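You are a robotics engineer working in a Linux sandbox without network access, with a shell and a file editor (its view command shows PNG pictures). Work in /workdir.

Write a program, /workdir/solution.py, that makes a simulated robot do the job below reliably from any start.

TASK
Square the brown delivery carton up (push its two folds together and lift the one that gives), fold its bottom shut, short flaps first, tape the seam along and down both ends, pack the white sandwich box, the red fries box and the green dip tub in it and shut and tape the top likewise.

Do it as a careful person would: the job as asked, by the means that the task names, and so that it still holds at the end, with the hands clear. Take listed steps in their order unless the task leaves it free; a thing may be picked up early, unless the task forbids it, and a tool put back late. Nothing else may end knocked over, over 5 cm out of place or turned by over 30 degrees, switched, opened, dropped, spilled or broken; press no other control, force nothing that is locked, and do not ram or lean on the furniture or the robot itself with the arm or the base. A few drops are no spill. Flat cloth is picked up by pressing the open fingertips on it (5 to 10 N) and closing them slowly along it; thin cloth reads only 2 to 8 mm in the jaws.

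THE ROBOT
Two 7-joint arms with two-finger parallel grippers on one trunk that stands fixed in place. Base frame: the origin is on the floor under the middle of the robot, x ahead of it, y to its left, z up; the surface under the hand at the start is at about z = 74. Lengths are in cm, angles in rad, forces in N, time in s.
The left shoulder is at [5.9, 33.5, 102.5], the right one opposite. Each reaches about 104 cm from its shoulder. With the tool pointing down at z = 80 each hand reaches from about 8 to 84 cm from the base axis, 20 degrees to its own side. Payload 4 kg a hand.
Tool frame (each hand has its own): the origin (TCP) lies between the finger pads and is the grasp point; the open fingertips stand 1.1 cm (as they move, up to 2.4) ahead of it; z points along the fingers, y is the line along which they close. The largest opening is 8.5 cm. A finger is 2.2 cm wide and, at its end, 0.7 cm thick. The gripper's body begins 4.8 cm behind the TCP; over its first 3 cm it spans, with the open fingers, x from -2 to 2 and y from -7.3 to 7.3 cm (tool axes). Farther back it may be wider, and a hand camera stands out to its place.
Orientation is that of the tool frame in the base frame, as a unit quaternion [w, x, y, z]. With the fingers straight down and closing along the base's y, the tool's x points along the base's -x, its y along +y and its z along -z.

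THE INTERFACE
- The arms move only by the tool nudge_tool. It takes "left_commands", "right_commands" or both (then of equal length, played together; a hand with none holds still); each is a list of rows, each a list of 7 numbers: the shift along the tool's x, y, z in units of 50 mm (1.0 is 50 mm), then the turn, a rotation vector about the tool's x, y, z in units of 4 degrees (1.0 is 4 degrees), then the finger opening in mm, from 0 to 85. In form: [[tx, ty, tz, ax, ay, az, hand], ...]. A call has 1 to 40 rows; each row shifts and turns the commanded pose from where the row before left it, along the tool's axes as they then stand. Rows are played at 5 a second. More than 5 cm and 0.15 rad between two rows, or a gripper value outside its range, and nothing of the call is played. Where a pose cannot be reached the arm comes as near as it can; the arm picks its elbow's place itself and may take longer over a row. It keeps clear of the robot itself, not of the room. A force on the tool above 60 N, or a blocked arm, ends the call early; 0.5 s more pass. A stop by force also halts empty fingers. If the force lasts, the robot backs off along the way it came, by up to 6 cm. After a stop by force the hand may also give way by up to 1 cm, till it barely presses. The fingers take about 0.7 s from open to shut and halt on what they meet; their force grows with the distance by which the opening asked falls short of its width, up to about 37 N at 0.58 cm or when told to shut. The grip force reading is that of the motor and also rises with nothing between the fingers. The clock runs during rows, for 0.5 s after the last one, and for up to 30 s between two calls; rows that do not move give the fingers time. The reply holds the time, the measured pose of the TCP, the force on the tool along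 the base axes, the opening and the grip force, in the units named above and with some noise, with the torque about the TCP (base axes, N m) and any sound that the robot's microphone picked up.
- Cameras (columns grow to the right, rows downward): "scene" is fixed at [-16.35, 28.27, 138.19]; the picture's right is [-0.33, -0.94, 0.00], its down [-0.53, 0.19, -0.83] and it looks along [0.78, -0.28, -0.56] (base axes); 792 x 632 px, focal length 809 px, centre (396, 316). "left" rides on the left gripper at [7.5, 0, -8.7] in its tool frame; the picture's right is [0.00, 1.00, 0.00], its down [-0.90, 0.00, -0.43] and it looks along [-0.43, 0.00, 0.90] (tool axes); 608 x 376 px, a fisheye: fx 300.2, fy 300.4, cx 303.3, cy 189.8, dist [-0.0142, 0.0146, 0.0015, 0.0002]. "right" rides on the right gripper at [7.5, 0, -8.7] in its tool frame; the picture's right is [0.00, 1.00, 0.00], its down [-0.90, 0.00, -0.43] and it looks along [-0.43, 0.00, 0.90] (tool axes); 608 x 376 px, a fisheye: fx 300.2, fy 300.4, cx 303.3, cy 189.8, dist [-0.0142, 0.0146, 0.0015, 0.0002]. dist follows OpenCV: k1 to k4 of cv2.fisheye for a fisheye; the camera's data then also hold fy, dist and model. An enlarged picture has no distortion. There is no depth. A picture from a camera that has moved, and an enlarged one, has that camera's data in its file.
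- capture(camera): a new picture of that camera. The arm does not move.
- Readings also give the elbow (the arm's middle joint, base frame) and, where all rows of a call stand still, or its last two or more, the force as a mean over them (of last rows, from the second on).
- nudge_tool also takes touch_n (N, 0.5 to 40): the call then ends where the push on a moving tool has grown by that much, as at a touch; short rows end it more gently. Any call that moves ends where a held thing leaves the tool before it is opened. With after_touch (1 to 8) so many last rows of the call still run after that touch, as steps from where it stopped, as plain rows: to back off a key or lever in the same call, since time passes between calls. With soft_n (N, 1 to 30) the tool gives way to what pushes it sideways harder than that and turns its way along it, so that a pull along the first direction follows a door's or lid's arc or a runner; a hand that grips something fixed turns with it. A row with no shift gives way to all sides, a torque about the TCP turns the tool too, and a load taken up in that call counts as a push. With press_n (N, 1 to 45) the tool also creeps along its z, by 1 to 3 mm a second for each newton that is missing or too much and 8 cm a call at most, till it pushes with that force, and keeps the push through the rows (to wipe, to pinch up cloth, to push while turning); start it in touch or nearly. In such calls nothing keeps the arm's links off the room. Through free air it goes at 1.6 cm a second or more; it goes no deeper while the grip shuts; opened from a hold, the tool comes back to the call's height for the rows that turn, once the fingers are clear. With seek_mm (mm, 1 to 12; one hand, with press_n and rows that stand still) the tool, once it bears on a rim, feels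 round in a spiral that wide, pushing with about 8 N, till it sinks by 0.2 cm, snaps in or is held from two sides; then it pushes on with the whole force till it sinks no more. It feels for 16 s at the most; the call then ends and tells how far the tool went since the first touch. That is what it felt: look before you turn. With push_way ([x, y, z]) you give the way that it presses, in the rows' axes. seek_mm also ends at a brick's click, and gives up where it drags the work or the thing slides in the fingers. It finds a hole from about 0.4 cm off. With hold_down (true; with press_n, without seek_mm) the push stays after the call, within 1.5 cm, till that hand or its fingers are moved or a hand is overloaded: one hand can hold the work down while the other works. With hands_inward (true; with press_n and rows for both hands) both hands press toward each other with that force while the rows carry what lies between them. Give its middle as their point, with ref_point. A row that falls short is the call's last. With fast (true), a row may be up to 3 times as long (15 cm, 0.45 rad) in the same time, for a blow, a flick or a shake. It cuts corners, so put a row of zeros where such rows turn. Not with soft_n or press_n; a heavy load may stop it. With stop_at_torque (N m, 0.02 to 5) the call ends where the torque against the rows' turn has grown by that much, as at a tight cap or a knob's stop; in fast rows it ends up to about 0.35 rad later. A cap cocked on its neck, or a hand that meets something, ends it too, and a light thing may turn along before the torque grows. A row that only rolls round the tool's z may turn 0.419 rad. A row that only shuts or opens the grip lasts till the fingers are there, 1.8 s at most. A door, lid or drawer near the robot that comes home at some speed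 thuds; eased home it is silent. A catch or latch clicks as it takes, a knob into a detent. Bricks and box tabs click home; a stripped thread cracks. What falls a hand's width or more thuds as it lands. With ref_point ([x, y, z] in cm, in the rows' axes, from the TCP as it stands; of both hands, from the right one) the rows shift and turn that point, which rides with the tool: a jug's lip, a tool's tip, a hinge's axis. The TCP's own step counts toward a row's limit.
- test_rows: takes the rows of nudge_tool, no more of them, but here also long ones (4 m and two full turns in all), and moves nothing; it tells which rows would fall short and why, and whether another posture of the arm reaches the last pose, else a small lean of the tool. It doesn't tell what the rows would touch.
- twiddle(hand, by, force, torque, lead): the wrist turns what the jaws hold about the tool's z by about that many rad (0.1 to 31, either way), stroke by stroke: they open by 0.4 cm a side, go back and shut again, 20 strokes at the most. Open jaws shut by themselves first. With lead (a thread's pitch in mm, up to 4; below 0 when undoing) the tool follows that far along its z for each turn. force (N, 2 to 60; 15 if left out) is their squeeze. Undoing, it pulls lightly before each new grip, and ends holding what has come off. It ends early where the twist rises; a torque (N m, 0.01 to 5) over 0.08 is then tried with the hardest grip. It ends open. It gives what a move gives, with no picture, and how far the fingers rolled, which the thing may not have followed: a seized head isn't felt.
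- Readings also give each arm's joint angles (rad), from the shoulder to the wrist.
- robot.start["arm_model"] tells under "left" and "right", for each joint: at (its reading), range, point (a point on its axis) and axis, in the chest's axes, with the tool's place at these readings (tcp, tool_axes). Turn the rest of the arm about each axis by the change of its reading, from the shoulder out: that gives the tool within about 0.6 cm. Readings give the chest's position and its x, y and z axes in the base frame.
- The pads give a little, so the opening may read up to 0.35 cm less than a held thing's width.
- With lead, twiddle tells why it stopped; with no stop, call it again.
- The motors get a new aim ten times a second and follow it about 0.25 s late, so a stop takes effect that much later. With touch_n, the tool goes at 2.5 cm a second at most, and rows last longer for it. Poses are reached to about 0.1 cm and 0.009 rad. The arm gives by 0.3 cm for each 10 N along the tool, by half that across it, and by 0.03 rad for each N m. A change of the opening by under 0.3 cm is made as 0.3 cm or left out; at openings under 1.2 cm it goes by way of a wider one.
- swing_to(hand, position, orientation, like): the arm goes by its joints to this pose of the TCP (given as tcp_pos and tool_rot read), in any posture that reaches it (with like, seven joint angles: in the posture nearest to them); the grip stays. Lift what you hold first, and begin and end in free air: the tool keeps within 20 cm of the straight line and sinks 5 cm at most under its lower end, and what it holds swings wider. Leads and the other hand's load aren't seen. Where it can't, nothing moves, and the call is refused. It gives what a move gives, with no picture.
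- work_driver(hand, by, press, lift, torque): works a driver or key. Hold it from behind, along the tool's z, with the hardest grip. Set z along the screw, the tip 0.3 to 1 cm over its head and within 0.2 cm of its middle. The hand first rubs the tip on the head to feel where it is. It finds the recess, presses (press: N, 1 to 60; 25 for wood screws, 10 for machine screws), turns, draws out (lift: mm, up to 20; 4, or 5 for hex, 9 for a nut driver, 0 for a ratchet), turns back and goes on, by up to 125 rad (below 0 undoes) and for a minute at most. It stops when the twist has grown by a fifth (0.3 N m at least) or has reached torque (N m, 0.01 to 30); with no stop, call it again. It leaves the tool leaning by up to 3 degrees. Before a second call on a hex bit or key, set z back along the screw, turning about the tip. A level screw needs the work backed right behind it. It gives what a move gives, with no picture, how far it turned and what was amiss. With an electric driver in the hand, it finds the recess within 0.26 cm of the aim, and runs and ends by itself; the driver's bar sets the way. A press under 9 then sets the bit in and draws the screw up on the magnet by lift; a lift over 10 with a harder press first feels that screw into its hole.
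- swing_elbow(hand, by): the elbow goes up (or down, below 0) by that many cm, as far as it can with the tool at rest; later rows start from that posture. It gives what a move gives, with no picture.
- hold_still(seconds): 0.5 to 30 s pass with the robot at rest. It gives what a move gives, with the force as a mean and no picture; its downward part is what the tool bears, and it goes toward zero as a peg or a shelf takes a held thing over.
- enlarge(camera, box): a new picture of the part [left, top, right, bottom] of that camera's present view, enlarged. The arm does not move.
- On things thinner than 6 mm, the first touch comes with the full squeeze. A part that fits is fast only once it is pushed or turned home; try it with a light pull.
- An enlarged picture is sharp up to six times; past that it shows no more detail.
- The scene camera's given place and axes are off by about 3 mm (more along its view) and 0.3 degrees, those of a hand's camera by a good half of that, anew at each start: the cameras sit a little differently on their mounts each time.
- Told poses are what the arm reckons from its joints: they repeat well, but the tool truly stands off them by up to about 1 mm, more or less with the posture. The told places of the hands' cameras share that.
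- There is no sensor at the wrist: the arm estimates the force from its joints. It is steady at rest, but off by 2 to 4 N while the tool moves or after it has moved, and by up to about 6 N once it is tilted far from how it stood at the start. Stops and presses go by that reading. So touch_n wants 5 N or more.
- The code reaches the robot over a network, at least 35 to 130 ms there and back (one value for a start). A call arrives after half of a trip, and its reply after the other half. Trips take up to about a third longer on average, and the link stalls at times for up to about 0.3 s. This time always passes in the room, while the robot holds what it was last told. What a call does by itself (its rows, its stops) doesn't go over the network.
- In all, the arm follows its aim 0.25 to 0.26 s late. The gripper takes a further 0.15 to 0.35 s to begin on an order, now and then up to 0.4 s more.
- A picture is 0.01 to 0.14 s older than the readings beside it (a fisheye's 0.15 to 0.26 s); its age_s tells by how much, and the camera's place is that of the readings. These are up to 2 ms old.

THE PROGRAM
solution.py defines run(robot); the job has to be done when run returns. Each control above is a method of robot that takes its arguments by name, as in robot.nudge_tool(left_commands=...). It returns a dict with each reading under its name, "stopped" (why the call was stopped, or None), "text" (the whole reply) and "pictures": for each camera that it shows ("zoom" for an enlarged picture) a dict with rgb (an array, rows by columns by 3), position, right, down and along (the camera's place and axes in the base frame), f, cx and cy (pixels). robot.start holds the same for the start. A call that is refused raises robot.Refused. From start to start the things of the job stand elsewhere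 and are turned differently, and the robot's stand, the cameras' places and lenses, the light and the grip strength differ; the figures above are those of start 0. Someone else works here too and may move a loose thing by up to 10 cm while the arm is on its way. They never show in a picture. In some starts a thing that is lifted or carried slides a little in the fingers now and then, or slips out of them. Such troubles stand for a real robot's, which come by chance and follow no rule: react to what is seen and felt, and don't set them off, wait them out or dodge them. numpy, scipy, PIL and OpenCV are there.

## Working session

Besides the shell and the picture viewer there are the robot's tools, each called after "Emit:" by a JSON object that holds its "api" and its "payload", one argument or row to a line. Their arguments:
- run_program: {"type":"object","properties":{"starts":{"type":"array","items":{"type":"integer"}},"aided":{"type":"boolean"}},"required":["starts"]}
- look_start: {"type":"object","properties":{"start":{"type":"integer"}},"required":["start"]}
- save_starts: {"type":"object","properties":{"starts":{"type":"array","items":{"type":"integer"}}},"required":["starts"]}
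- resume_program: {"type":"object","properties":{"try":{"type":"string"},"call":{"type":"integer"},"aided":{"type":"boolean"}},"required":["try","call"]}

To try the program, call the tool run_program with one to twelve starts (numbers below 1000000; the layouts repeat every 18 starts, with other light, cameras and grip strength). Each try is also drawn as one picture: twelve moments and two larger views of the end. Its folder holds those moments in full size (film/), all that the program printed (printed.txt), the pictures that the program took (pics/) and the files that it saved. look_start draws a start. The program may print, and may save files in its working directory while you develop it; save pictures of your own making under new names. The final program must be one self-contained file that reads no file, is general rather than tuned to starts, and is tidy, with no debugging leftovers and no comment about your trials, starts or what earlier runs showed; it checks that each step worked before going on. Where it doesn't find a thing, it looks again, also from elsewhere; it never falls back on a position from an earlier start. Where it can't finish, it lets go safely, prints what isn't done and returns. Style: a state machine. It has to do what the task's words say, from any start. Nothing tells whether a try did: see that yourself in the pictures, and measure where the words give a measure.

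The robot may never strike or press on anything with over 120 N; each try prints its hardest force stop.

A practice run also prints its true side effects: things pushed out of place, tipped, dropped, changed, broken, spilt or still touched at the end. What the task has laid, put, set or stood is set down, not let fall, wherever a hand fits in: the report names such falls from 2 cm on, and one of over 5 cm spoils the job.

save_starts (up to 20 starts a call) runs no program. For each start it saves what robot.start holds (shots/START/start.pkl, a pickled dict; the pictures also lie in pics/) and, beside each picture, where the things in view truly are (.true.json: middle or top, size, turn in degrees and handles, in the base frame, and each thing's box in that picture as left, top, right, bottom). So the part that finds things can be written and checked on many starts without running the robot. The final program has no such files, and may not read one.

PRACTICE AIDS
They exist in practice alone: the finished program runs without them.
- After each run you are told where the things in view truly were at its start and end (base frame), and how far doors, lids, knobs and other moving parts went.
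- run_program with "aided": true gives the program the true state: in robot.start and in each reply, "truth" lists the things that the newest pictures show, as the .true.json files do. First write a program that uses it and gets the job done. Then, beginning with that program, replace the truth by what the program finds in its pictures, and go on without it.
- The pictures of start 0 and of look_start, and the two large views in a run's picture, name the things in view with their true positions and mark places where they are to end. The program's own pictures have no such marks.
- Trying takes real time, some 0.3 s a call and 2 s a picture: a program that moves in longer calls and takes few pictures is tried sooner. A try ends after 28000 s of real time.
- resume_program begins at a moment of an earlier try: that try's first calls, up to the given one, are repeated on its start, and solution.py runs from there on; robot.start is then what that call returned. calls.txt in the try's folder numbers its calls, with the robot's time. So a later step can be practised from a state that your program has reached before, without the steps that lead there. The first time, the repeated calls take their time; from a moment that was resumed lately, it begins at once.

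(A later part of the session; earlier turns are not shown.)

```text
truly, parts that move: brown delivery carton left top flap turns from 90 (shut) to 0 (open) degrees: 0 at the start, 0 to 1.3 on the way, 1.3 at the end; brown delivery carton left bottom flap turns from 90 (shut) to 0 (open) degrees: 0 at the start, 0 to 130.1 on the way, 89.7 at the end; brown delivery carton front top flap turns from 90 (shut) to 0 (open) degrees: 0 at the start, 0 to 1.1 on the way, 0.5 at the end; brown delivery carton front bottom flap turns from 90 (shut) to 0 (open) degrees: 0 at the start, 0 to 90.3 on the way, 90 at the end; brown delivery carton left wall turns from 90 (shut) to 0 (open) degrees: 2 at the start, 2 to 135 on the way, 89.8 at the end; brown delivery carton back bottom flap turns from 90 (shut) to 0 (open) degrees: 0 at the start, 0 to 90.3 on the way, 90 at the end; brown delivery carton right bottom flap turns from 90 (shut) to 0 (open) degrees: -0 at the start, -0 to 127.4 on the way, 89.7 at the end; brown delivery carton back wall turns from 90 (shut) to 0 (open) degrees: 178 at the start, 45 to 178 on the way, 90.2 at the end
put_in: the sandwich box slipped out of the fingers
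put_in: the sandwich box slipped out of the fingers
put_in: the fries box slipped out of the fingers
put_in: the fries box slipped out of the fingers
put_in: the dip tub slipped out of the fingers
put_in: the dip tub slipped out of the fingers
put_in: the dip tub slipped out of the fingers
put_in: the dip tub slipped out of the fingers
put_in: the dip tub does not go in
put_in: the dip tub does not go in
pack: the dip tub slipped out of the fingers
put_in: the dip tub does not go in
put_in: the dip tub does not go in
The carton is packed and taped.

start 263: the program ran to its end; ended at 1002 s after 464 calls; force stops 0; side effects: order fries was dropped, not set down; red fries box was let fall 18 cm into its place; picture: runs/039_start263/film.png
truly, at the start (base frame, cm): brown delivery carton middle [64.5, -12.7, 74.2], turned -57.0 degrees; white sandwich box middle [45.7, 17.7, 77.3], turned 111.0 degrees; brown delivery carton inside top [60.7, -15.2, 82.8], turned -57.0 degrees; red fries box middle [54.7, 20.8, 77.2], turned 106.0 degrees; green dip tub middle [63.2, 23.7, 77.1], turned 109.0 degrees; brown delivery carton left bottom flap middle [55.0, -14.7, 74.9], turned to 0.0 degrees (shut 90.0, open 0.0); brown delivery carton front bottom flap middle [56.6, -17.9, 74.2], turned to 0.0 degrees (shut 90.0, open 0.0); black order board middle [54.2, 20.6, 74.6], turned 109.0 degrees; brown delivery carton left wall middle [62.5, -9.8, 74.9], turned to 2.0 degrees (shut 90.0, open 0.0); brown delivery carton back bottom flap middle [66.0, -32.1, 75.2], turned to 0.0 degrees (shut 90.0, open 0.0); brown delivery carton right bottom flap middle [68.2, -34.8, 74.5], turned to -0.0 degrees (shut 90.0, open 0.0); brown delivery carton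 back wall middle [73.8, -26.9, 75.2], turned to 178.0 degrees (shut 90.0, open 0.0); brown delivery carton left top flap middle [70.0, -4.9, 74.9], turned to 0.0 degrees (shut 90.0, open 0.0); brown delivery carton front top flap middle [72.3, -7.6, 74.2], turned to 0.0 degrees (shut 90.0, open 0.0); brown delivery carton right wall middle [75.7, -29.9, 74.5], turned to 2.0 degrees (shut 90.0, open 0.0); brown delivery carton back top flap middle [81.6, -21.8, 75.2], turned to 0.0 degrees (shut 90.0, open 0.0)
truly, at the end (base frame, cm): brown delivery carton middle [74.4, -12.6, 79.2], turned -66.0 degrees; white sandwich box middle [64.4, -12.4, 76.9], turned 22.0 degrees; red fries box middle [64.3, -6.1, 80.0], turned -67.0 degrees; green dip tub middle [69.1, -21.7, 76.6], turned -100.0 degrees; tower sandwich leaflet middle [44.8, 81.6, 118.3], turned -45.0 degrees; brown delivery carton back top flap middle [58.4, -19.2, 88.6], turned to 1.0 degrees (shut 90.0, open 0.0); brown delivery carton right top flap middle [71.3, -27.0, 88.2], turned to 1.4 degrees (shut 90.0, open 0.0); roller grill leaflet middle [44.8, 81.6, 87.3], turned -45.0 degrees
truly, parts that move: brown delivery carton left bottom flap turns from 90 (shut) to 0 (open) degrees: 0 at the start, 0 to 129.2 on the way, 89.8 at the end; brown delivery carton front bottom flap turns from 90 (shut) to 0 (open) degrees: 0 at the start, 0 to 90.3 on the way, 90.1 at the end; brown delivery carton left wall turns from 90 (shut) to 0 (open) degrees: 2 at the start, 2 to 135 on the way, 91.8 at the end; brown delivery carton back bottom flap turns from 90 (shut) to 0 (open) degrees: 0 at the start, 0 to 90.3 on the way, 90.1 at the end; brown delivery carton right bottom flap turns from 90 (shut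) to 0 (open) degrees: -0 at the start, -0 to 128 on the way, 89.8 at the end; brown delivery carton back wall turns from 90 (shut) to 0 (open) degrees: 178 at the start, 45 to 178 on the way, 88.2 at the end; brown delivery carton left top flap turns from 90 (shut) to 0 (open) degrees: 0 at the start, 0 to 1.4 on the way, 0.3 at the end; brown delivery carton front top flap turns from 90 (shut) to 0 (open) degrees: 0 at the start, -2.7 to 1.2 on the way, -0.8 at the end
inspect: the tape does not cover the seam and both ends
put_in: the sandwich box slipped out of the fingers
put_in: the sandwich box slipped out of the fingers
put_in: the fries box slipped out of the fingers
slide_food: the fries box lies where no hand gets at it
slide_food: the fries box lies where no hand gets at it
slide_food: the fries box lies where no hand gets at it
slide_food: the fries box lies where no hand gets at it
slide_food: the fries box lies where no hand gets at it
put_in: the dip tub slipped out of the fingers
put_in: the dip tub slipped out of the fingers
The carton is packed and taped.

start 250: the program ran to its end; ended at 1274 s after 520 calls; force stops 0; side effects: none; picture: runs/039_start250/film.png
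truly, at the start (base frame, cm): brown delivery carton middle [60.8, -13.4, 74.2], turned -45.0 degrees; white sandwich box middle [44.3, 0.5, 77.3], turned -137.0 degrees; brown delivery carton inside top [57.7, -16.6, 82.8], turned -45.0 degrees; red fries box middle [38.1, 7.7, 77.2], turned -142.0 degrees; green dip tub middle [32.2, 14.5, 77.1], turned -139.0 degrees; brown delivery carton left bottom flap middle [52.0, -17.3, 74.9], turned to 0.0 degrees (shut 90.0, open 0.0); brown delivery carton front bottom flap middle [54.2, -20.1, 74.2], turned to 0.0 degrees (shut 90.0, open 0.0); brown delivery carton back bottom flap middle [66.2, -32.1, 75.2], turned to 0.0 degrees (shut 90.0, open 0.0); brown delivery carton left wall middle [58.3, -11.0, 74.9], turned to 2.0 degrees (shut 90.0, open 0.0); black order board middle [38.4, 7.3, 74.6], turned -139.0 degrees; brown delivery carton back wall middle [72.8, -25.4, 75.2], turned to 178.0 degrees (shut 90.0, open 0.0); brown delivery carton left top flap middle [64.7, -4.6, 74.9], turned to 0.0 degrees (shut 90.0, open 0.0); brown delivery carton front top flap middle [67.4, -6.8, 74.2], turned to 0.0 degrees (shut 90.0, open 0.0); brown delivery carton back top flap middle [79.5, -18.8, 75.2], turned to 0.0 degrees (shut 90.0, open 0.0); carton leaflet middle [93.0, 6.7, 87.3], turned -45.0 degrees
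truly, at the end (base frame, cm): brown delivery carton middle [70.3, -18.0, 79.2], turned -61.0 degrees; white sandwich box middle [60.8, 4.4, 76.8], turned -160.0 degrees; red fries box middle [62.4, -22.0, 76.4], turned -151.0 degrees; green dip tub middle [66.0, -28.0, 76.6], turned 95.0 degrees; tower sandwich leaflet middle [41.3, 78.0, 118.3], turned -45.0 degrees; brown delivery carton back top flap middle [55.2, -26.5, 88.6], turned to 0.9 degrees (shut 90.0, open 0.0); brown delivery carton right top flap middle [68.7, -32.8, 88.2], turned to 0.5 degrees (shut 90.0, open 0.0); brown delivery carton back wall middle [55.2, -26.6, 79.2], turned to 90.2 degrees (shut 90.0, open 0.0); roller grill leaflet middle [41.3, 78.0, 87.3], turned -45.0 degrees; brown delivery carton right wall middle [68.7, -32.9, 79.2], turned to 89.8 degrees (shut 90.0, open 0.0); brown delivery carton left top flap middle [56.7, -11.7, 88.2], turned to 0.5 degrees (shut 90.0, open 0.0)
truly, parts that move: brown delivery carton left bottom flap turns from 90 (shut) to 0 (open) degrees: 0 at the start, 0 to 130.2 on the way, 89.9 at the end; brown delivery carton front bottom flap turns from 90 (shut) to 0 (open) degrees: 0 at the start, 0 to 90.3 on the way, 90.1 at the end; brown delivery carton back bottom flap turns from 90 (shut) to 0 (open) degrees: 0 at the start, 0 to 90.3 on the way, 90.1 at the end; brown delivery carton left wall turns from 90 (shut) to 0 (open) degrees: 2 at the start, 2 to 135 on the way, 89.8 at the end; brown delivery carton back wall turns from 90 (shut) to 0 (open) degrees: 178 at the start, 45 to 178 on the way, 90.2 at the end; brown delivery carton left top flap turns from 90 (shut) to 0 (open) degrees: 0 at the start, 0 to 1.3 on the way, 0.5 at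 the end; brown delivery carton front top flap turns from 90 (shut) to 0 (open) degrees: 0 at the start, -0.6 to 0.8 on the way, -0.3 at the end; brown delivery carton back top flap turns from 90 (shut) to 0 (open) degrees: 0 at the start, -0.3 to 1.8 on the way, 0.9 at the end
put_in: the sandwich box slipped out of the fingers
put_in: the sandwich box does not stay in one place
put_in: the sandwich box does not stay in one place
put_in: the sandwich box does not stay in one place
put_in: the sandwich box does not stay in one place
The carton is packed and taped.

start 253: the program ran to its end; ended at 783 s after 369 calls; force stops 0; side effects: order sandwich was dropped, not set down; order fries was dropped, not set down; white sandwich box was let fall 23 cm into its place; red fries box was let fall 21 cm into its place; picture: runs/039_start253/film.png
truly, at the start (base frame, cm): brown delivery carton middle [62.9, -20.1, 74.2], turned -99.0 degrees; white sandwich box middle [80.8, 1.9, 77.3], turned 180.0 degrees; brown delivery carton inside top [58.5, -19.4, 82.8], turned -99.0 degrees; red fries box middle [81.2, 11.3, 77.2], turned 175.0 degrees; green dip tub middle [81.6, 20.3, 77.1], turned 178.0 degrees; brown delivery carton back bottom flap middle [50.9, -35.4, 75.2], turned to 0.0 degrees (shut 90.0, open 0.0); brown delivery carton front bottom flap middle [53.6, -18.6, 74.2], turned to 0.0 degrees (shut 90.0, open 0.0); brown delivery carton left bottom flap middle [54.6, -15.2, 74.9], turned to 0.0 degrees (shut 90.0, open 0.0); brown delivery carton right bottom flap middle [50.8, -38.9, 74.5], turned to -0.0 degrees (shut 90.0, open 0.0); brown delivery carton back wall middle [60.2, -36.9, 75.2], turned to 178.0 degrees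 (shut 90.0, open 0.0); brown delivery carton left wall middle [63.4, -16.6, 74.9], turned to 2.0 degrees (shut 90.0, open 0.0); brown delivery carton right wall middle [59.7, -40.4, 74.5], turned to 2.0 degrees (shut 90.0, open 0.0); brown delivery carton back top flap middle [69.5, -38.4, 75.2], turned to 0.0 degrees (shut 90.0, open 0.0); brown delivery carton front top flap middle [72.2, -21.6, 74.2], turned to 0.0 degrees (shut 90.0, open 0.0); brown delivery carton left top flap middle [72.3, -18.1, 74.9], turned to 0.0 degrees (shut 90.0, open 0.0); brown delivery carton right top flap middle [68.5, -41.8, 74.5], turned to -0.0 degrees (shut 90.0, open 0.0)
truly, at the end (base frame, cm): brown delivery carton middle [69.0, -19.5, 79.2], turned -66.0 degrees; white sandwich box middle [59.7, -15.8, 76.9], turned -154.0 degrees; brown delivery carton inside top [61.1, -23.0, 74.8], turned -66.0 degrees; red fries box middle [60.0, -15.3, 81.0], turned -150.0 degrees; green dip tub middle [63.6, -28.5, 76.6], turned 34.0 degrees; brown delivery carton back top flap middle [53.2, -26.4, 88.6], turned to 0.9 degrees (shut 90.0, open 0.0); brown delivery carton right top flap middle [66.0, -34.1, 88.2], turned to -0.0 degrees (shut 90.0, open 0.0); brown delivery carton back wall middle [53.1, -26.5, 79.2], turned to 90.1 degrees (shut 90.0, open 0.0); brown delivery carton right wall middle [66.0, -34.1, 79.2], turned to 89.9 degrees (shut 90.0, open 0.0); brown delivery carton left top flap middle [56.2, -11.8, 88.2], turned to -0.3 degrees (shut 90.0, open 0.0); brown delivery carton front top flap middle [69.0, -19.5, 88.6], turned to -0.2 degrees (shut 90.0, open 0.0)
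truly, parts that move: brown delivery carton back bottom flap turns from 90 (shut) to 0 (open) degrees: 0 at the start, 0 to 90.3 on the way, 90.1 at the end; brown delivery carton front bottom flap turns from 90 (shut) to 0 (open) degrees: 0 at the start, 0 to 90.3 on the way, 90.1 at the end; brown delivery carton left bottom flap turns from 90 (shut) to 0 (open) degrees: 0 at the start, 0 to 129.9 on the way, 89.8 at the end; brown delivery carton right bottom flap turns from 90 (shut) to 0 (open) degrees: -0 at the start, -0 to 126.6 on the way, 89.8 at the end; brown delivery carton back wall turns from 90 (shut) to 0 (open) degrees: 178 at the start, 45 to 178 on the way, 90.1 at the end; brown delivery carton left wall turns from 90 (shut) to 0 (open) degrees: 2 at the start, 2 to 135 on the way, 89.9 at the end; brown delivery carton right wall turns from 90 (shut) to 0 (open) degrees: 2 at the start, 2 to 135 on the way, 89.9 at the end; brown delivery carton back top flap turns from 90 (shut) to 0 (open) degrees: 0 at the start, -0.3 to 1.1 on the way, 0.9 at the end
put_in: the sandwich box slipped out of the fingers
put_in: the fries box slipped out of the fingers
put_in: the dip tub slipped out of the fingers
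put_in: the dip tub slipped out of the fingers
The carton is packed and taped.

start 254: the program ran to its end; ended at 848 s after 405 calls; force stops 0; side effects: order fries was dropped, not set down; order dip was dropped, not set down; red fries box was let fall 24 cm into its place; green dip tub was let fall 25 cm into its place; picture: runs/039_start254/film.png
truly, at the start (base frame, cm): brown delivery carton middle [62.6, -1.9, 74.2], turned -48.0 degrees; white sandwich box middle [60.5, 31.4, 77.3], turned -74.0 degrees; brown delivery carton inside top [59.3, -4.9, 82.8], turned -48.0 degrees; red fries box middle [51.3, 29.0, 77.2], turned -79.0 degrees; green dip tub middle [42.6, 26.7, 77.1], turned -76.0 degrees; brown delivery carton left bottom flap middle [53.5, -5.2, 74.9], turned to 0.0 degrees (shut 90.0, open 0.0); brown delivery carton front bottom flap middle [55.6, -8.1, 74.2], turned to 0.0 degrees (shut 90.0, open 0.0); black order board middle [51.8, 29.1, 74.6], turned -76.0 degrees; brown delivery carton left wall middle [60.3, 0.7, 74.9], turned to 2.0 degrees (shut 90.0, open 0.0); brown delivery carton back bottom flap middle [66.8, -20.8, 75.2], turned to 0.0 degrees (shut 90.0, open 0.0); brown delivery carton back wall middle [73.9, -14.6, 75.2], turned to 178.0 degrees (shut 90.0, open 0.0); brown delivery carton right bottom flap middle [69.5, -23.2, 74.5], turned to -0.0 degrees (shut 90.0, open 0.0); brown delivery carton left top flap middle [67.0, 6.7, 74.9], turned to 0.0 degrees (shut 90.0, open 0.0); brown delivery carton front top flap middle [69.6, 4.3, 74.2], turned to 0.0 degrees (shut 90.0, open 0.0); brown delivery carton right wall middle [76.2, -17.3, 74.5], turned to 2.0 degrees (shut 90.0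, open 0.0); brown delivery carton back top flap middle [80.9, -8.4, 75.2], turned to 0.0 degrees (shut 90.0, open 0.0)
truly, at the end (base frame, cm): brown delivery carton middle [75.7, -8.2, 79.2], turned -59.0 degrees; white sandwich box middle [66.1, -8.9, 76.9], turned 31.0 degrees; brown delivery carton inside top [68.2, -12.6, 74.8], turned -59.0 degrees; red fries box middle [72.9, -16.2, 77.4], turned -146.0 degrees; green dip tub middle [64.1, -16.8, 76.3], turned 78.0 degrees; tower sandwich leaflet middle [48.4, 85.1, 118.3], turned -45.0 degrees; black order board middle [51.8, 29.1, 74.6], turned -76.0 degrees; brown delivery carton back top flap middle [60.7, -17.1, 88.6], turned to -0.5 degrees (shut 90.0, open 0.0)
truly, parts that move: brown delivery carton left bottom flap turns from 90 (shut) to 0 (open) degrees: 0 at the start, 0 to 129.7 on the way, 89.8 at the end; brown delivery carton front bottom flap turns from 90 (shut) to 0 (open) degrees: 0 at the start, -0.2 to 90.3 on the way, 90.1 at the end; brown delivery carton left wall turns from 90 (shut) to 0 (open) degrees: 2 at the start, 2 to 135 on the way, 89.7 at the end; brown delivery carton back bottom flap turns from 90 (shut) to 0 (open) degrees: 0 at the start, 0 to 90.3 on the way, 90.1 at the end; brown delivery carton back wall turns from 90 (shut) to 0 (open) degrees: 178 at the start, 45 to 178 on the way, 90.3 at the end; brown delivery carton right bottom flap turns from 90 (shut) to 0 (open) degrees: -0 at the start, -0 to 127.1 on the way, 89.8 at the end; brown delivery carton left top flap turns from 90 (shut) to 0 (open) degrees: 0 at the start, 0 to 0 on the way, -0 at the end; brown delivery carton front top flap turns from 90 (shut) to 0 (open) degrees: 0 at the start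, -0.1 to 1.2 on the way, -0 at the end
put_in: the sandwich box slipped out of the fingers
put_in: the sandwich box slipped out of the fingers
put_in: the fries box slipped out of the fingers
put_in: the dip tub slipped out of the fingers
put_in: the dip tub slipped out of the fingers
The carton is packed and taped.

start 259: the program ran to its end; ended at 737 s after 364 calls; force stops 0; side effects: order sandwich was dropped, not set down; order fries was dropped, not set down; order dip was dropped, not set down; white sandwich box was let fall 24 cm into its place; red fries box was let fall 23 cm into its place; green dip tub was let fall 20 cm into its place; picture: runs/039_start259/film.png
truly, at the start (base frame, cm): brown delivery carton middle [60.8, -15.5, 74.2], turned -100.0 degrees; white sandwich box middle [87.9, 13.3, 77.3], turned -89.0 degrees; brown delivery carton inside top [56.4, -14.8, 82.8], turned -100.0 degrees; red fries box middle [78.4, 13.5, 77.2], turned -94.0 degrees; green dip tub middle [69.4, 13.7, 77.1], turned -91.0 degrees; brown delivery carton front bottom flap middle [51.5, -13.9, 74.2], turned to 0.0 degrees (shut 90.0, open 0.0); brown delivery carton left bottom flap middle [52.5, -10.5, 74.9], turned to 0.0 degrees (shut 90.0, open 0.0); brown delivery carton back bottom flap middle [48.6, -30.6, 75.2], turned to 0.0 degrees (shut 90.0, open 0.0); brown delivery carton right bottom flap middle [48.4, -34.2, 74.5], turned to -0.0 degrees (shut 90.0, open 0.0); brown delivery carton left wall middle [61.4, -12.1, 74.9], turned to 2.0 degrees (shut 90.0, open 0.0); brown delivery carton back wall middle [57.8, -32.3, 75.2], turned to 178.0 degrees (shut 90.0, open 0.0); black order board middle [78.9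, 13.5, 74.6], turned -91.0 degrees; brown delivery carton right wall middle [57.2, -35.8, 74.5], turned to 2.0 degrees (shut 90.0, open 0.0); brown delivery carton left top flap middle [70.3, -13.6, 74.9], turned to 0.0 degrees (shut 90.0, open 0.0); brown delivery carton front top flap middle [70.0, -17.2, 74.2], turned to 0.0 degrees (shut 90.0, open 0.0); brown delivery carton back top flap middle [67.1, -33.9, 75.2], turned to 0.0 degrees (shut 90.0, open 0.0)
truly, at the end (base frame, cm): brown delivery carton middle [69.3, -19.7, 79.2], turned -67.0 degrees; white sandwich box middle [62.3, -22.7, 76.7], turned 32.0 degrees; red fries box middle [59.6, -18.2, 77.4], turned 28.0 degrees; green dip tub middle [68.7, -29.6, 77.0], turned 138.0 degrees; brown delivery carton back top flap middle [53.4, -26.6, 88.6], turned to 1.1 degrees (shut 90.0, open 0.0); brown delivery carton right top flap middle [66.1, -34.4, 88.2], turned to -0.0 degrees (shut 90.0, open 0.0); brown delivery carton back wall middle [53.3, -26.6, 79.2], turned to 90.4 degrees (shut 90.0, open 0.0); brown delivery carton right wall middle [66.1, -34.4, 79.2], turned to 89.6 degrees (shut 90.0, open 0.0); brown delivery carton left top flap middle [56.5, -12.0, 88.2], turned to 0.1 degrees (shut 90.0, open 0.0); brown delivery carton front top flap middle [69.3, -19.7, 88.6], turned to -1.1 degrees (shut 90.0, open 0.0)
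truly, parts that move: brown delivery carton front bottom flap turns from 90 (shut) to 0 (open) degrees: 0 at the start, -0.1 to 90.3 on the way, 90.1 at the end; brown delivery carton left bottom flap turns from 90 (shut) to 0 (open) degrees: 0 at the start, 0 to 129.1 on the way, 89.8 at the end; brown delivery carton back bottom flap turns from 90 (shut) to 0 (open) degrees: 0 at the start, -0.1 to 90.3 on the way, 90.1 at the end; brown delivery carton right bottom flap turns from 90 (shut) to 0 (open) degrees: -0 at the start, -0 to 128.7 on the way, 89.8 at the end; brown delivery carton left wall turns from 90 (shut) to 0 (open) degrees: 2 at the start, 2 to 135 on the way, 89.6 at the end; brown delivery carton back wall turns from 90 (shut) to 0 (open) degrees: 178 at the start, 45 to 178 on the way, 90.4 at the end; brown delivery carton right wall turns from 90 (shut) to 0 (open) degrees: 2 at the start, 2 to 93.1 on the way, 89.6 at the end; brown delivery carton left top flap turns from 90 (shut) to 0 (open) degrees: 0 at the start, -1 to 1.5 on the way, 0.1 at the end
put_in: the sandwich box slipped out of the fingers
pass_on: the fries box slipped out of the fingers
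put_in: the fries box slipped out of the fingers
put_in: the dip tub slipped out of the fingers
put_in: the dip tub slipped out of the fingers
The carton is packed and taped.

start 264: the program ran to its end; ended at 1624 s after 654 calls; force stops 0; side effects: order sandwich was dropped, not set down; white sandwich box was let fall 20 cm into its place; picture: runs/039_start264/film.png
truly, at the start (base frame, cm): brown delivery carton middle [58.5, -17.5, 74.2], turned -90.0 degrees; white sandwich box middle [61.9, 16.9, 77.3], turned 70.0 degrees; brown delivery carton inside top [54.0, -17.5, 82.8], turned -90.0 degrees; red fries box middle [70.8, 13.4, 77.2], turned 65.0 degrees; green dip tub middle [79.1, 10.1, 77.1], turned 68.0 degrees; brown delivery carton back bottom flap middle [49.1, -34.5, 75.2], turned to 0.0 degrees (shut 90.0, open 0.0); brown delivery carton front bottom flap middle [49.1, -17.5, 74.2], turned to 0.0 degrees (shut 90.0, open 0.0); brown delivery carton back wall middle [58.5, -34.5, 75.2], turned to 178.0 degrees (shut 90.0, open 0.0); brown delivery carton left bottom flap middle [49.5, -14.0, 74.9], turned to 0.0 degrees (shut 90.0, open 0.0); brown delivery carton left wall middle [58.5, -14.0, 74.9], turned to 2.0 degrees (shut 90.0, open 0.0); brown delivery carton back top flap middle [67.9, -34.5, 75.2], turned to 0.0 degrees (shut 90.0, open 0.0); black order board middle [70.3, 13.6, 74.6], turned 68.0 degrees; brown delivery carton front top flap middle [67.9, -17.5, 74.2], turned to 0.0 degrees (shut 90.0, open 0.0); brown delivery carton left top flap middle [67.5, -14.0, 74.9], turned to 0.0 degrees (shut 90.0, open 0.0); red tape gun middle [62.5, -59.0, 76.9], turned 0.0 degrees
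truly, at the end (base frame, cm): brown delivery carton middle [65.5, -23.4, 79.2], turned -65.0 degrees; white sandwich box middle [49.2, -13.9, 80.7], turned 132.0 degrees; brown delivery carton inside top [57.6, -27.2, 74.8], turned -65.0 degrees; red fries box middle [57.3, -26.9, 76.4], turned 26.0 degrees; green dip tub middle [60.4, -32.5, 76.6], turned -35.0 degrees; brown delivery carton back top flap middle [49.9, -30.9, 88.6], turned to 1.1 degrees (shut 90.0, open 0.0); brown delivery carton right top flap middle [62.8, -38.1, 88.2], turned to 1.4 degrees (shut 90.0, open 0.0); brown delivery carton back wall middle [49.8, -30.9, 79.2], turned to 90.2 degrees (shut 90.0, open 0.0); brown delivery carton right wall middle [62.9, -38.2, 79.2], turned to 89.8 degrees (shut 90.0, open 0.0); brown delivery carton left top flap middle [52.4, -16.3, 88.2], turned to 1.0 degrees (shut 90.0, open 0.0); brown delivery carton front top flap middle [65.5, -23.5, 88.6], turned to 0.1 degrees (shut 90.0, open 0.0); red tape gun middle [63.0, -59.2, 76.9], turned -1.0 degrees; brown delivery carton back bottom flap middle [53.7, -29.1, 74.2], turned to 90.0 degrees (shut 90.0, open 0.0); brown delivery carton right bottom flap middle [61.0, -34.3, 74.5], turned to 89.8 degrees (shut 90.0, open 0.0)
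truly, parts that move: brown delivery carton back bottom flap turns from 90 (shut) to 0 (open) degrees: 0 at the start, 0 to 90.3 on the way, 90 at the end; brown delivery carton front bottom flap turns from 90 (shut) to 0 (open) degrees: 0 at the start, 0 to 90.3 on the way, 90 at the end; brown delivery carton back wall turns from 90 (shut) to 0 (open) degrees: 178 at the start, 45 to 178 on the way, 90.2 at the end; brown delivery carton left bottom flap turns from 90 (shut) to 0 (open) degrees: 0 at the start, 0 to 127.8 on the way, 89.8 at the end; brown delivery carton left wall turns from 90 (shut) to 0 (open) degrees: 2 at the start, 2 to 135 on the way, 89.8 at the end; brown delivery carton back top flap turns from 90 (shut) to 0 (open) degrees: 0 at the start, -0.4 to 2.3 on the way, 1.1 at the end; brown delivery carton front top flap turns from 90 (shut) to 0 (open) degrees: 0 at the start, -0.4 to 0.9 on the way, 0.1 at the end; brown delivery carton left top flap turns from 90 (shut) to 0 (open) degrees: 0 at the start, 0 to 1 on the way, 1 at the end
return_gun: the tape gun slipped out of the fingers
put_in: the sandwich box slipped out of the fingers
put_in: the sandwich box slipped out of the fingers
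pass_on: the sandwich box does not stay in one place
pass_on: the sandwich box is not to be seen
pass_on: the sandwich box is not to be seen
locate_food: the sandwich box is not to be seen
pass_on: the sandwich box is not to be seen
The carton is packed and taped.

start 265: the program ran to its end; ended at 901 s after 440 calls; force stops 6, the hardest at 67 N; side effects: order dip was dropped, not set down; green dip tub was let fall 26 cm into its place; picture: runs/039_start265/film.png
truly, at the start (base frame, cm): brown delivery carton middle [60.8, -13.4, 74.2], turned -45.0 degrees; white sandwich box middle [51.3, 15.2, 77.3], turned -43.0 degrees; brown delivery carton inside top [57.7, -16.6, 82.8], turned -45.0 degrees; red fries box middle [44.5, 8.5, 77.2], turned -48.0 degrees; green dip tub middle [38.2, 2.1, 77.1], turned -45.0 degrees; brown delivery carton left bottom flap middle [52.0, -17.3, 74.9], turned to 0.0 degrees (shut 90.0, open 0.0); brown delivery carton front bottom flap middle [54.2, -20.1, 74.2], turned to 0.0 degrees (shut 90.0, open 0.0); black order board middle [44.9, 8.8, 74.6], turned -45.0 degrees; brown delivery carton back bottom flap middle [66.2, -32.1, 75.2], turned to 0.0 degrees (shut 90.0, open 0.0); brown delivery carton left wall middle [58.3, -11.0, 74.9], turned to 2.0 degrees (shut 90.0, open 0.0); brown delivery carton right bottom flap middle [68.9, -34.3, 74.5], turned to -0.0 degrees (shut 90.0, open 0.0); brown delivery carton back wall middle [72.8, -25.5, 75.2], turned to 178.0 degrees (shut 90.0, open 0.0); brown delivery carton right wall middle [75.3, -28.0, 74.5], turned to 2.0 degrees (shut 90.0, open 0.0); brown delivery carton left top flap middle [64.7, -4.6, 74.9], turned to 0.0 degrees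 (shut 90.0, open 0.0); brown delivery carton front top flap middle [67.4, -6.8, 74.2], turned to 0.0 degrees (shut 90.0, open 0.0); brown delivery carton back top flap middle [79.5, -18.8, 75.2], turned to 0.0 degrees (shut 90.0, open 0.0)
truly, at the end (base frame, cm): brown delivery carton middle [70.9, -16.6, 79.2], turned -66.0 degrees; white sandwich box middle [59.9, -13.3, 76.9], turned 17.0 degrees; red fries box middle [62.7, -19.9, 76.4], turned 23.0 degrees; green dip tub middle [51.2, -8.8, 75.9], turned 148.0 degrees; tower sandwich leaflet middle [42.2, 78.7, 118.3], turned -45.0 degrees; brown delivery carton back top flap middle [55.1, -23.6, 88.6], turned to 1.0 degrees (shut 90.0, open 0.0); brown delivery carton right top flap middle [67.8, -31.1, 88.2], turned to 1.2 degrees (shut 90.0, open 0.0); roller grill leaflet middle [41.3, 78.0, 87.3], turned -45.0 degrees; brown delivery carton back wall middle [55.0, -23.6, 79.2], turned to 90.1 degrees (shut 90.0, open 0.0); brown delivery carton right wall middle [67.8, -31.2, 79.2], turned to 89.9 degrees (shut 90.0, open 0.0)
truly, parts that move: brown delivery carton left bottom flap turns from 90 (shut) to 0 (open) degrees: 0 at the start, 0 to 130.4 on the way, 89.8 at the end; brown delivery carton front bottom flap turns from 90 (shut) to 0 (open) degrees: 0 at the start, -0.1 to 90.3 on the way, 90.1 at the end; brown delivery carton back bottom flap turns from 90 (shut) to 0 (open) degrees: 0 at the start, 0 to 90.3 on the way, 90.1 at the end; brown delivery carton left wall turns from 90 (shut) to 0 (open) degrees: 2 at the start, 2 to 135 on the way, 89.9 at the end; brown delivery carton right bottom flap turns from 90 (shut) to 0 (open) degrees: -0 at the start, -0 to 127.7 on the way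, 89.8 at the end; brown delivery carton back wall turns from 90 (shut) to 0 (open) degrees: 178 at the start, 45 to 178 on the way, 90.1 at the end; brown delivery carton right wall turns from 90 (shut) to 0 (open) degrees: 2 at the start, 2 to 128.7 on the way, 89.9 at the end; brown delivery carton left top flap turns from 90 (shut) to 0 (open) degrees: 0 at the start, 0 to 1.4 on the way, 1.3 at the end
put_in: the sandwich box slipped out of the fingers
put_in: the sandwich box slipped out of the fingers
put_in: the fries box slipped out of the fingers
put_in: the fries box slipped out of the fingers
pass_on: the left arm does not get there
pass_on: the left arm does not get there
put_in: the dip tub slipped out of the fingers
pass_on: the left arm does not get there
pass_on: the left arm does not get there
pass_on: the left arm does not get there
pass_on: the left arm does not get there
pass_on: the left arm does not get there
finish: the left arm does not get there
The carton is packed and taped.

start 266: the program ran to its end; ended at 1065 s after 489 calls; force stops 0; side effects: order fries was dropped, not set down; order sandwich was dropped, not set down; white sandwich box was let fall 24 cm into its place; red fries box was let fall 27 cm into its place; picture: runs/039_start266/film.png
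truly, at the start (base frame, cm): brown delivery carton middle [63.5, -22.5, 74.2], turned -90.0 degrees; white sandwich box middle [79.0, 22.5, 77.3], turned 2.0 degrees; brown delivery carton inside top [59.0, -22.5, 82.8], turned -90.0 degrees; red fries box middle [79.0, 13.0, 77.2], turned -3.0 degrees; green dip tub middle [79.0, 4.0, 77.1], turned 0.0 degrees; brown delivery carton back bottom flap middle [54.1, -39.5, 75.2], turned to 0.0 degrees (shut 90.0, open 0.0); brown delivery carton back wall middle [63.5, -39.5, 75.2], turned to 178.0 degrees (shut 90.0, open 0.0); brown delivery carton right bottom flap middle [54.5, -43.0, 74.5], turned to -0.0 degrees (shut 90.0, open 0.0); brown delivery carton right wall middle [63.5, -43.0, 74.5], turned to 2.0 degrees (shut 90.0, open 0.0); brown delivery carton back top flap middle [72.9, -39.5, 75.2], turned to 0.0 degrees (shut 90.0, open 0.0); brown delivery carton right top flap middle [72.5, -43.0, 74.5], turned to -0.0 degrees (shut 90.0, open 0.0); brown delivery carton front bottom flap middle [54.1, -22.5, 74.2], turned to 0.0 degrees (shut 90.0, open 0.0); brown delivery carton left bottom flap middle [54.5, -19.0, 74.9], turned to 0.0 degrees (shut 90.0, open 0.0); brown delivery carton left wall middle [63.5, -19.0, 74.9], turned to 2.0 degrees (shut 90.0, open 0.0); brown delivery carton front top flap middle [72.9, -22.5, 74.2], turned to 0.0 degrees (shut 90.0, open 0.0); red tape gun middle [67.5, -64.0, 76.9], turned 0.0 degrees
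truly, at the end (base frame, cm): brown delivery carton middle [70.3, -22.6, 79.2], turned -68.0 degrees; white sandwich box middle [56.2, -5.1, 76.1], turned 27.0 degrees; red fries box middle [58.4, -10.8, 76.0], turned 23.0 degrees; green dip tub middle [55.1, 1.8, 75.9], turned -37.0 degrees; brown delivery carton back top flap middle [54.2, -29.1, 88.6], turned to 1.1 degrees (shut 90.0, open 0.0); brown delivery carton right top flap middle [66.8, -37.2, 88.2], turned to -0.0 degrees (shut 90.0, open 0.0); brown delivery carton back wall middle [54.2, -29.1, 79.2], turned to 90.3 degrees (shut 90.0, open 0.0); brown delivery carton right wall middle [66.7, -37.2, 79.2], turned to 89.7 degrees (shut 90.0, open 0.0); brown delivery carton left top flap middle [57.7, -14.7, 88.2], turned to 1.4 degrees (shut 90.0, open 0.0); brown delivery carton front top flap middle [70.3, -22.6, 88.6], turned to -0.6 degrees (shut 90.0, open 0.0); brown delivery carton right bottom flap middle [65.1, -33.2, 74.6], turned to 89.9 degrees (shut 90.0, open 0.0)
truly, parts that move: brown delivery carton back bottom flap turns from 90 (shut) to 0 (open) degrees: 0 at the start, 0 to 90.3 on the way, 90.1 at the end; brown delivery carton back wall turns from 90 (shut) to 0 (open) degrees: 178 at the start, 45 to 178 on the way, 90.3 at the end; brown delivery carton right bottom flap turns from 90 (shut) to 0 (open) degrees: -0 at the start, -0 to 129.1 on the way, 89.9 at the end; brown delivery carton right wall turns from 90 (shut) to 0 (open) degrees: 2 at the start, 2 to 93.4 on the way, 89.7 at the end; brown delivery carton back top flap turns from 90 (shut) to 0 (open) degrees: 0 at the start, -0.3 to 4.2 on the way, 1.1 at the end; brown delivery carton right top flap turns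 from 90 (shut) to 0 (open) degrees: -0 at the start, -0 to -0 on the way, -0 at the end; brown delivery carton front bottom flap turns from 90 (shut) to 0 (open) degrees: 0 at the start, 0 to 90.3 on the way, 90.1 at the end; brown delivery carton left bottom flap turns from 90 (shut) to 0 (open) degrees: 0 at the start, 0 to 128 on the way, 89.9 at the end
pass_on: the sandwich box slipped out of the fingers
put_in: the sandwich box slipped out of the fingers
pass_on: the sandwich box is not to be seen
locate_food: the sandwich box is not to be seen
put_in: the fries box slipped out of the fingers
slide_food: the fries box lies where no hand gets at it
slide_food: the fries box lies where no hand gets at it
slide_food: the fries box lies where no hand gets at it
slide_food: the fries box lies where no hand gets at it
slide_food: the fries box lies where no hand gets at it
put_in: the dip tub slipped out of the fingers
put_in: the fingers do not get down beside the dip tub
put_in: the fingers do not get down beside the dip tub
put_in: the fingers do not get down beside the dip tub
put_in: the fingers do not get down beside the dip tub
The carton is packed and taped.

start 261: the program ran to its end; ended at 2136 s after 818 calls; force stops 0; side effects: none; picture: runs/039_start261/film.png
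truly, at the start (base frame, cm): brown delivery carton middle [67.9, -21.5, 74.2], turned -101.0 degrees; white sandwich box middle [75.4, 18.4, 77.3], turned 15.0 degrees; brown delivery carton inside top [63.5, -20.7, 82.8], turned -101.0 degrees; red fries box middle [77.5, 9.2, 77.2], turned 10.0 degrees; green dip tub middle [79.6, 0.4, 77.1], turned 13.0 degrees; brown delivery carton back bottom flap middle [55.5, -36.4, 75.2], turned to 0.0 degrees (shut 90.0, open 0.0); brown delivery carton front bottom flap middle [58.7, -19.7, 74.2], turned to 0.0 degrees (shut 90.0, open 0.0); brown delivery carton right bottom flap middle [55.2, -39.9, 74.5], turned to -0.0 degrees (shut 90.0, open 0.0); brown delivery carton left bottom flap middle [59.8, -16.4, 74.9], turned to 0.0 degrees (shut 90.0, open 0.0); black order board middle [77.4, 9.7, 74.6], turned 13.0 degrees; brown delivery carton back wall middle [64.7, -38.2, 75.2], turned to 178.0 degrees (shut 90.0, open 0.0); brown delivery carton right wall middle [64.0, -41.7, 74.5], turned to 2.0 degrees (shut 90.0, open 0.0); brown delivery carton left wall middle [68.6, -18.1, 74.9], turned to 2.0 degrees (shut 90.0, open 0.0); brown delivery carton back top flap middle [73.9, -40.0, 75.2], turned to 0.0 degrees (shut 90.0, open 0.0); brown delivery carton front top flap middle [77.1, -23.3, 74.2], turned to 0.0 degrees (shut 90.0, open 0.0); brown delivery carton right top flap middle [72.8, -43.4, 74.5], turned to -0.0 degrees (shut 90.0, open 0.0)
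truly, at the end (base frame, cm): brown delivery carton middle [69.0, -19.7, 79.2], turned -66.0 degrees; white sandwich box middle [58.5, -16.1, 76.9], turned -168.0 degrees; red fries box middle [60.8, -22.8, 76.4], turned 24.0 degrees; green dip tub middle [63.3, -29.0, 76.6], turned -73.0 degrees; brown delivery carton back top flap middle [53.2, -26.6, 88.6], turned to 1.1 degrees (shut 90.0, open 0.0); brown delivery carton right top flap middle [66.0, -34.3, 88.2], turned to 0.1 degrees (shut 90.0, open 0.0); brown delivery carton back wall middle [53.1, -26.7, 79.2], turned to 90.3 degrees (shut 90.0, open 0.0); brown delivery carton right wall middle [66.0, -34.3, 79.2], turned to 89.7 degrees (shut 90.0, open 0.0); brown delivery carton left top flap middle [56.3, -12.1, 88.2], turned to 1.5 degrees (shut 90.0, open 0.0); brown delivery carton front top flap middle [69.1, -19.7, 88.6], turned to -0.7 degrees (shut 90.0, open 0.0)
truly, parts that move: brown delivery carton back bottom flap turns from 90 (shut) to 0 (open) degrees: 0 at the start, -0.1 to 90.3 on the way, 90.1 at the end; brown delivery carton front bottom flap turns from 90 (shut) to 0 (open) degrees: 0 at the start, 0 to 90.3 on the way, 90.1 at the end; brown delivery carton right bottom flap turns from 90 (shut) to 0 (open) degrees: -0 at the start, -0 to 128.9 on the way, 89.8 at the end; brown delivery carton left bottom flap turns from 90 (shut) to 0 (open) degrees: 0 at the start, 0 to 128.1 on the way, 89.8 at the end; brown delivery carton back wall turns from 90 (shut) to 0 (open) degrees: 178 at the start, 45 to 178 on the way, 90.3 at the end; brown delivery carton right wall turns from 90 (shut) to 0 (open) degrees: 2 at the start, 2 to 93.2 on the way, 89.7 at the end; brown delivery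 carton left wall turns from 90 (shut) to 0 (open) degrees: 2 at the start, 2 to 135 on the way, 89.7 at the end; brown delivery carton back top flap turns from 90 (shut) to 0 (open) degrees: 0 at the start, -0.3 to 1.8 on the way, 1.1 at the end
put_in: the sandwich box slipped out of the fingers
put_in: the sandwich box slipped out of the fingers
pass_on: the sandwich box does not stay in one place
pass_on: the sandwich box does not stay in one place
pass_on: the sandwich box does not stay in one place
put_in: the right hand has no grip on the sandwich box where it lies
The carton is packed and taped.
```

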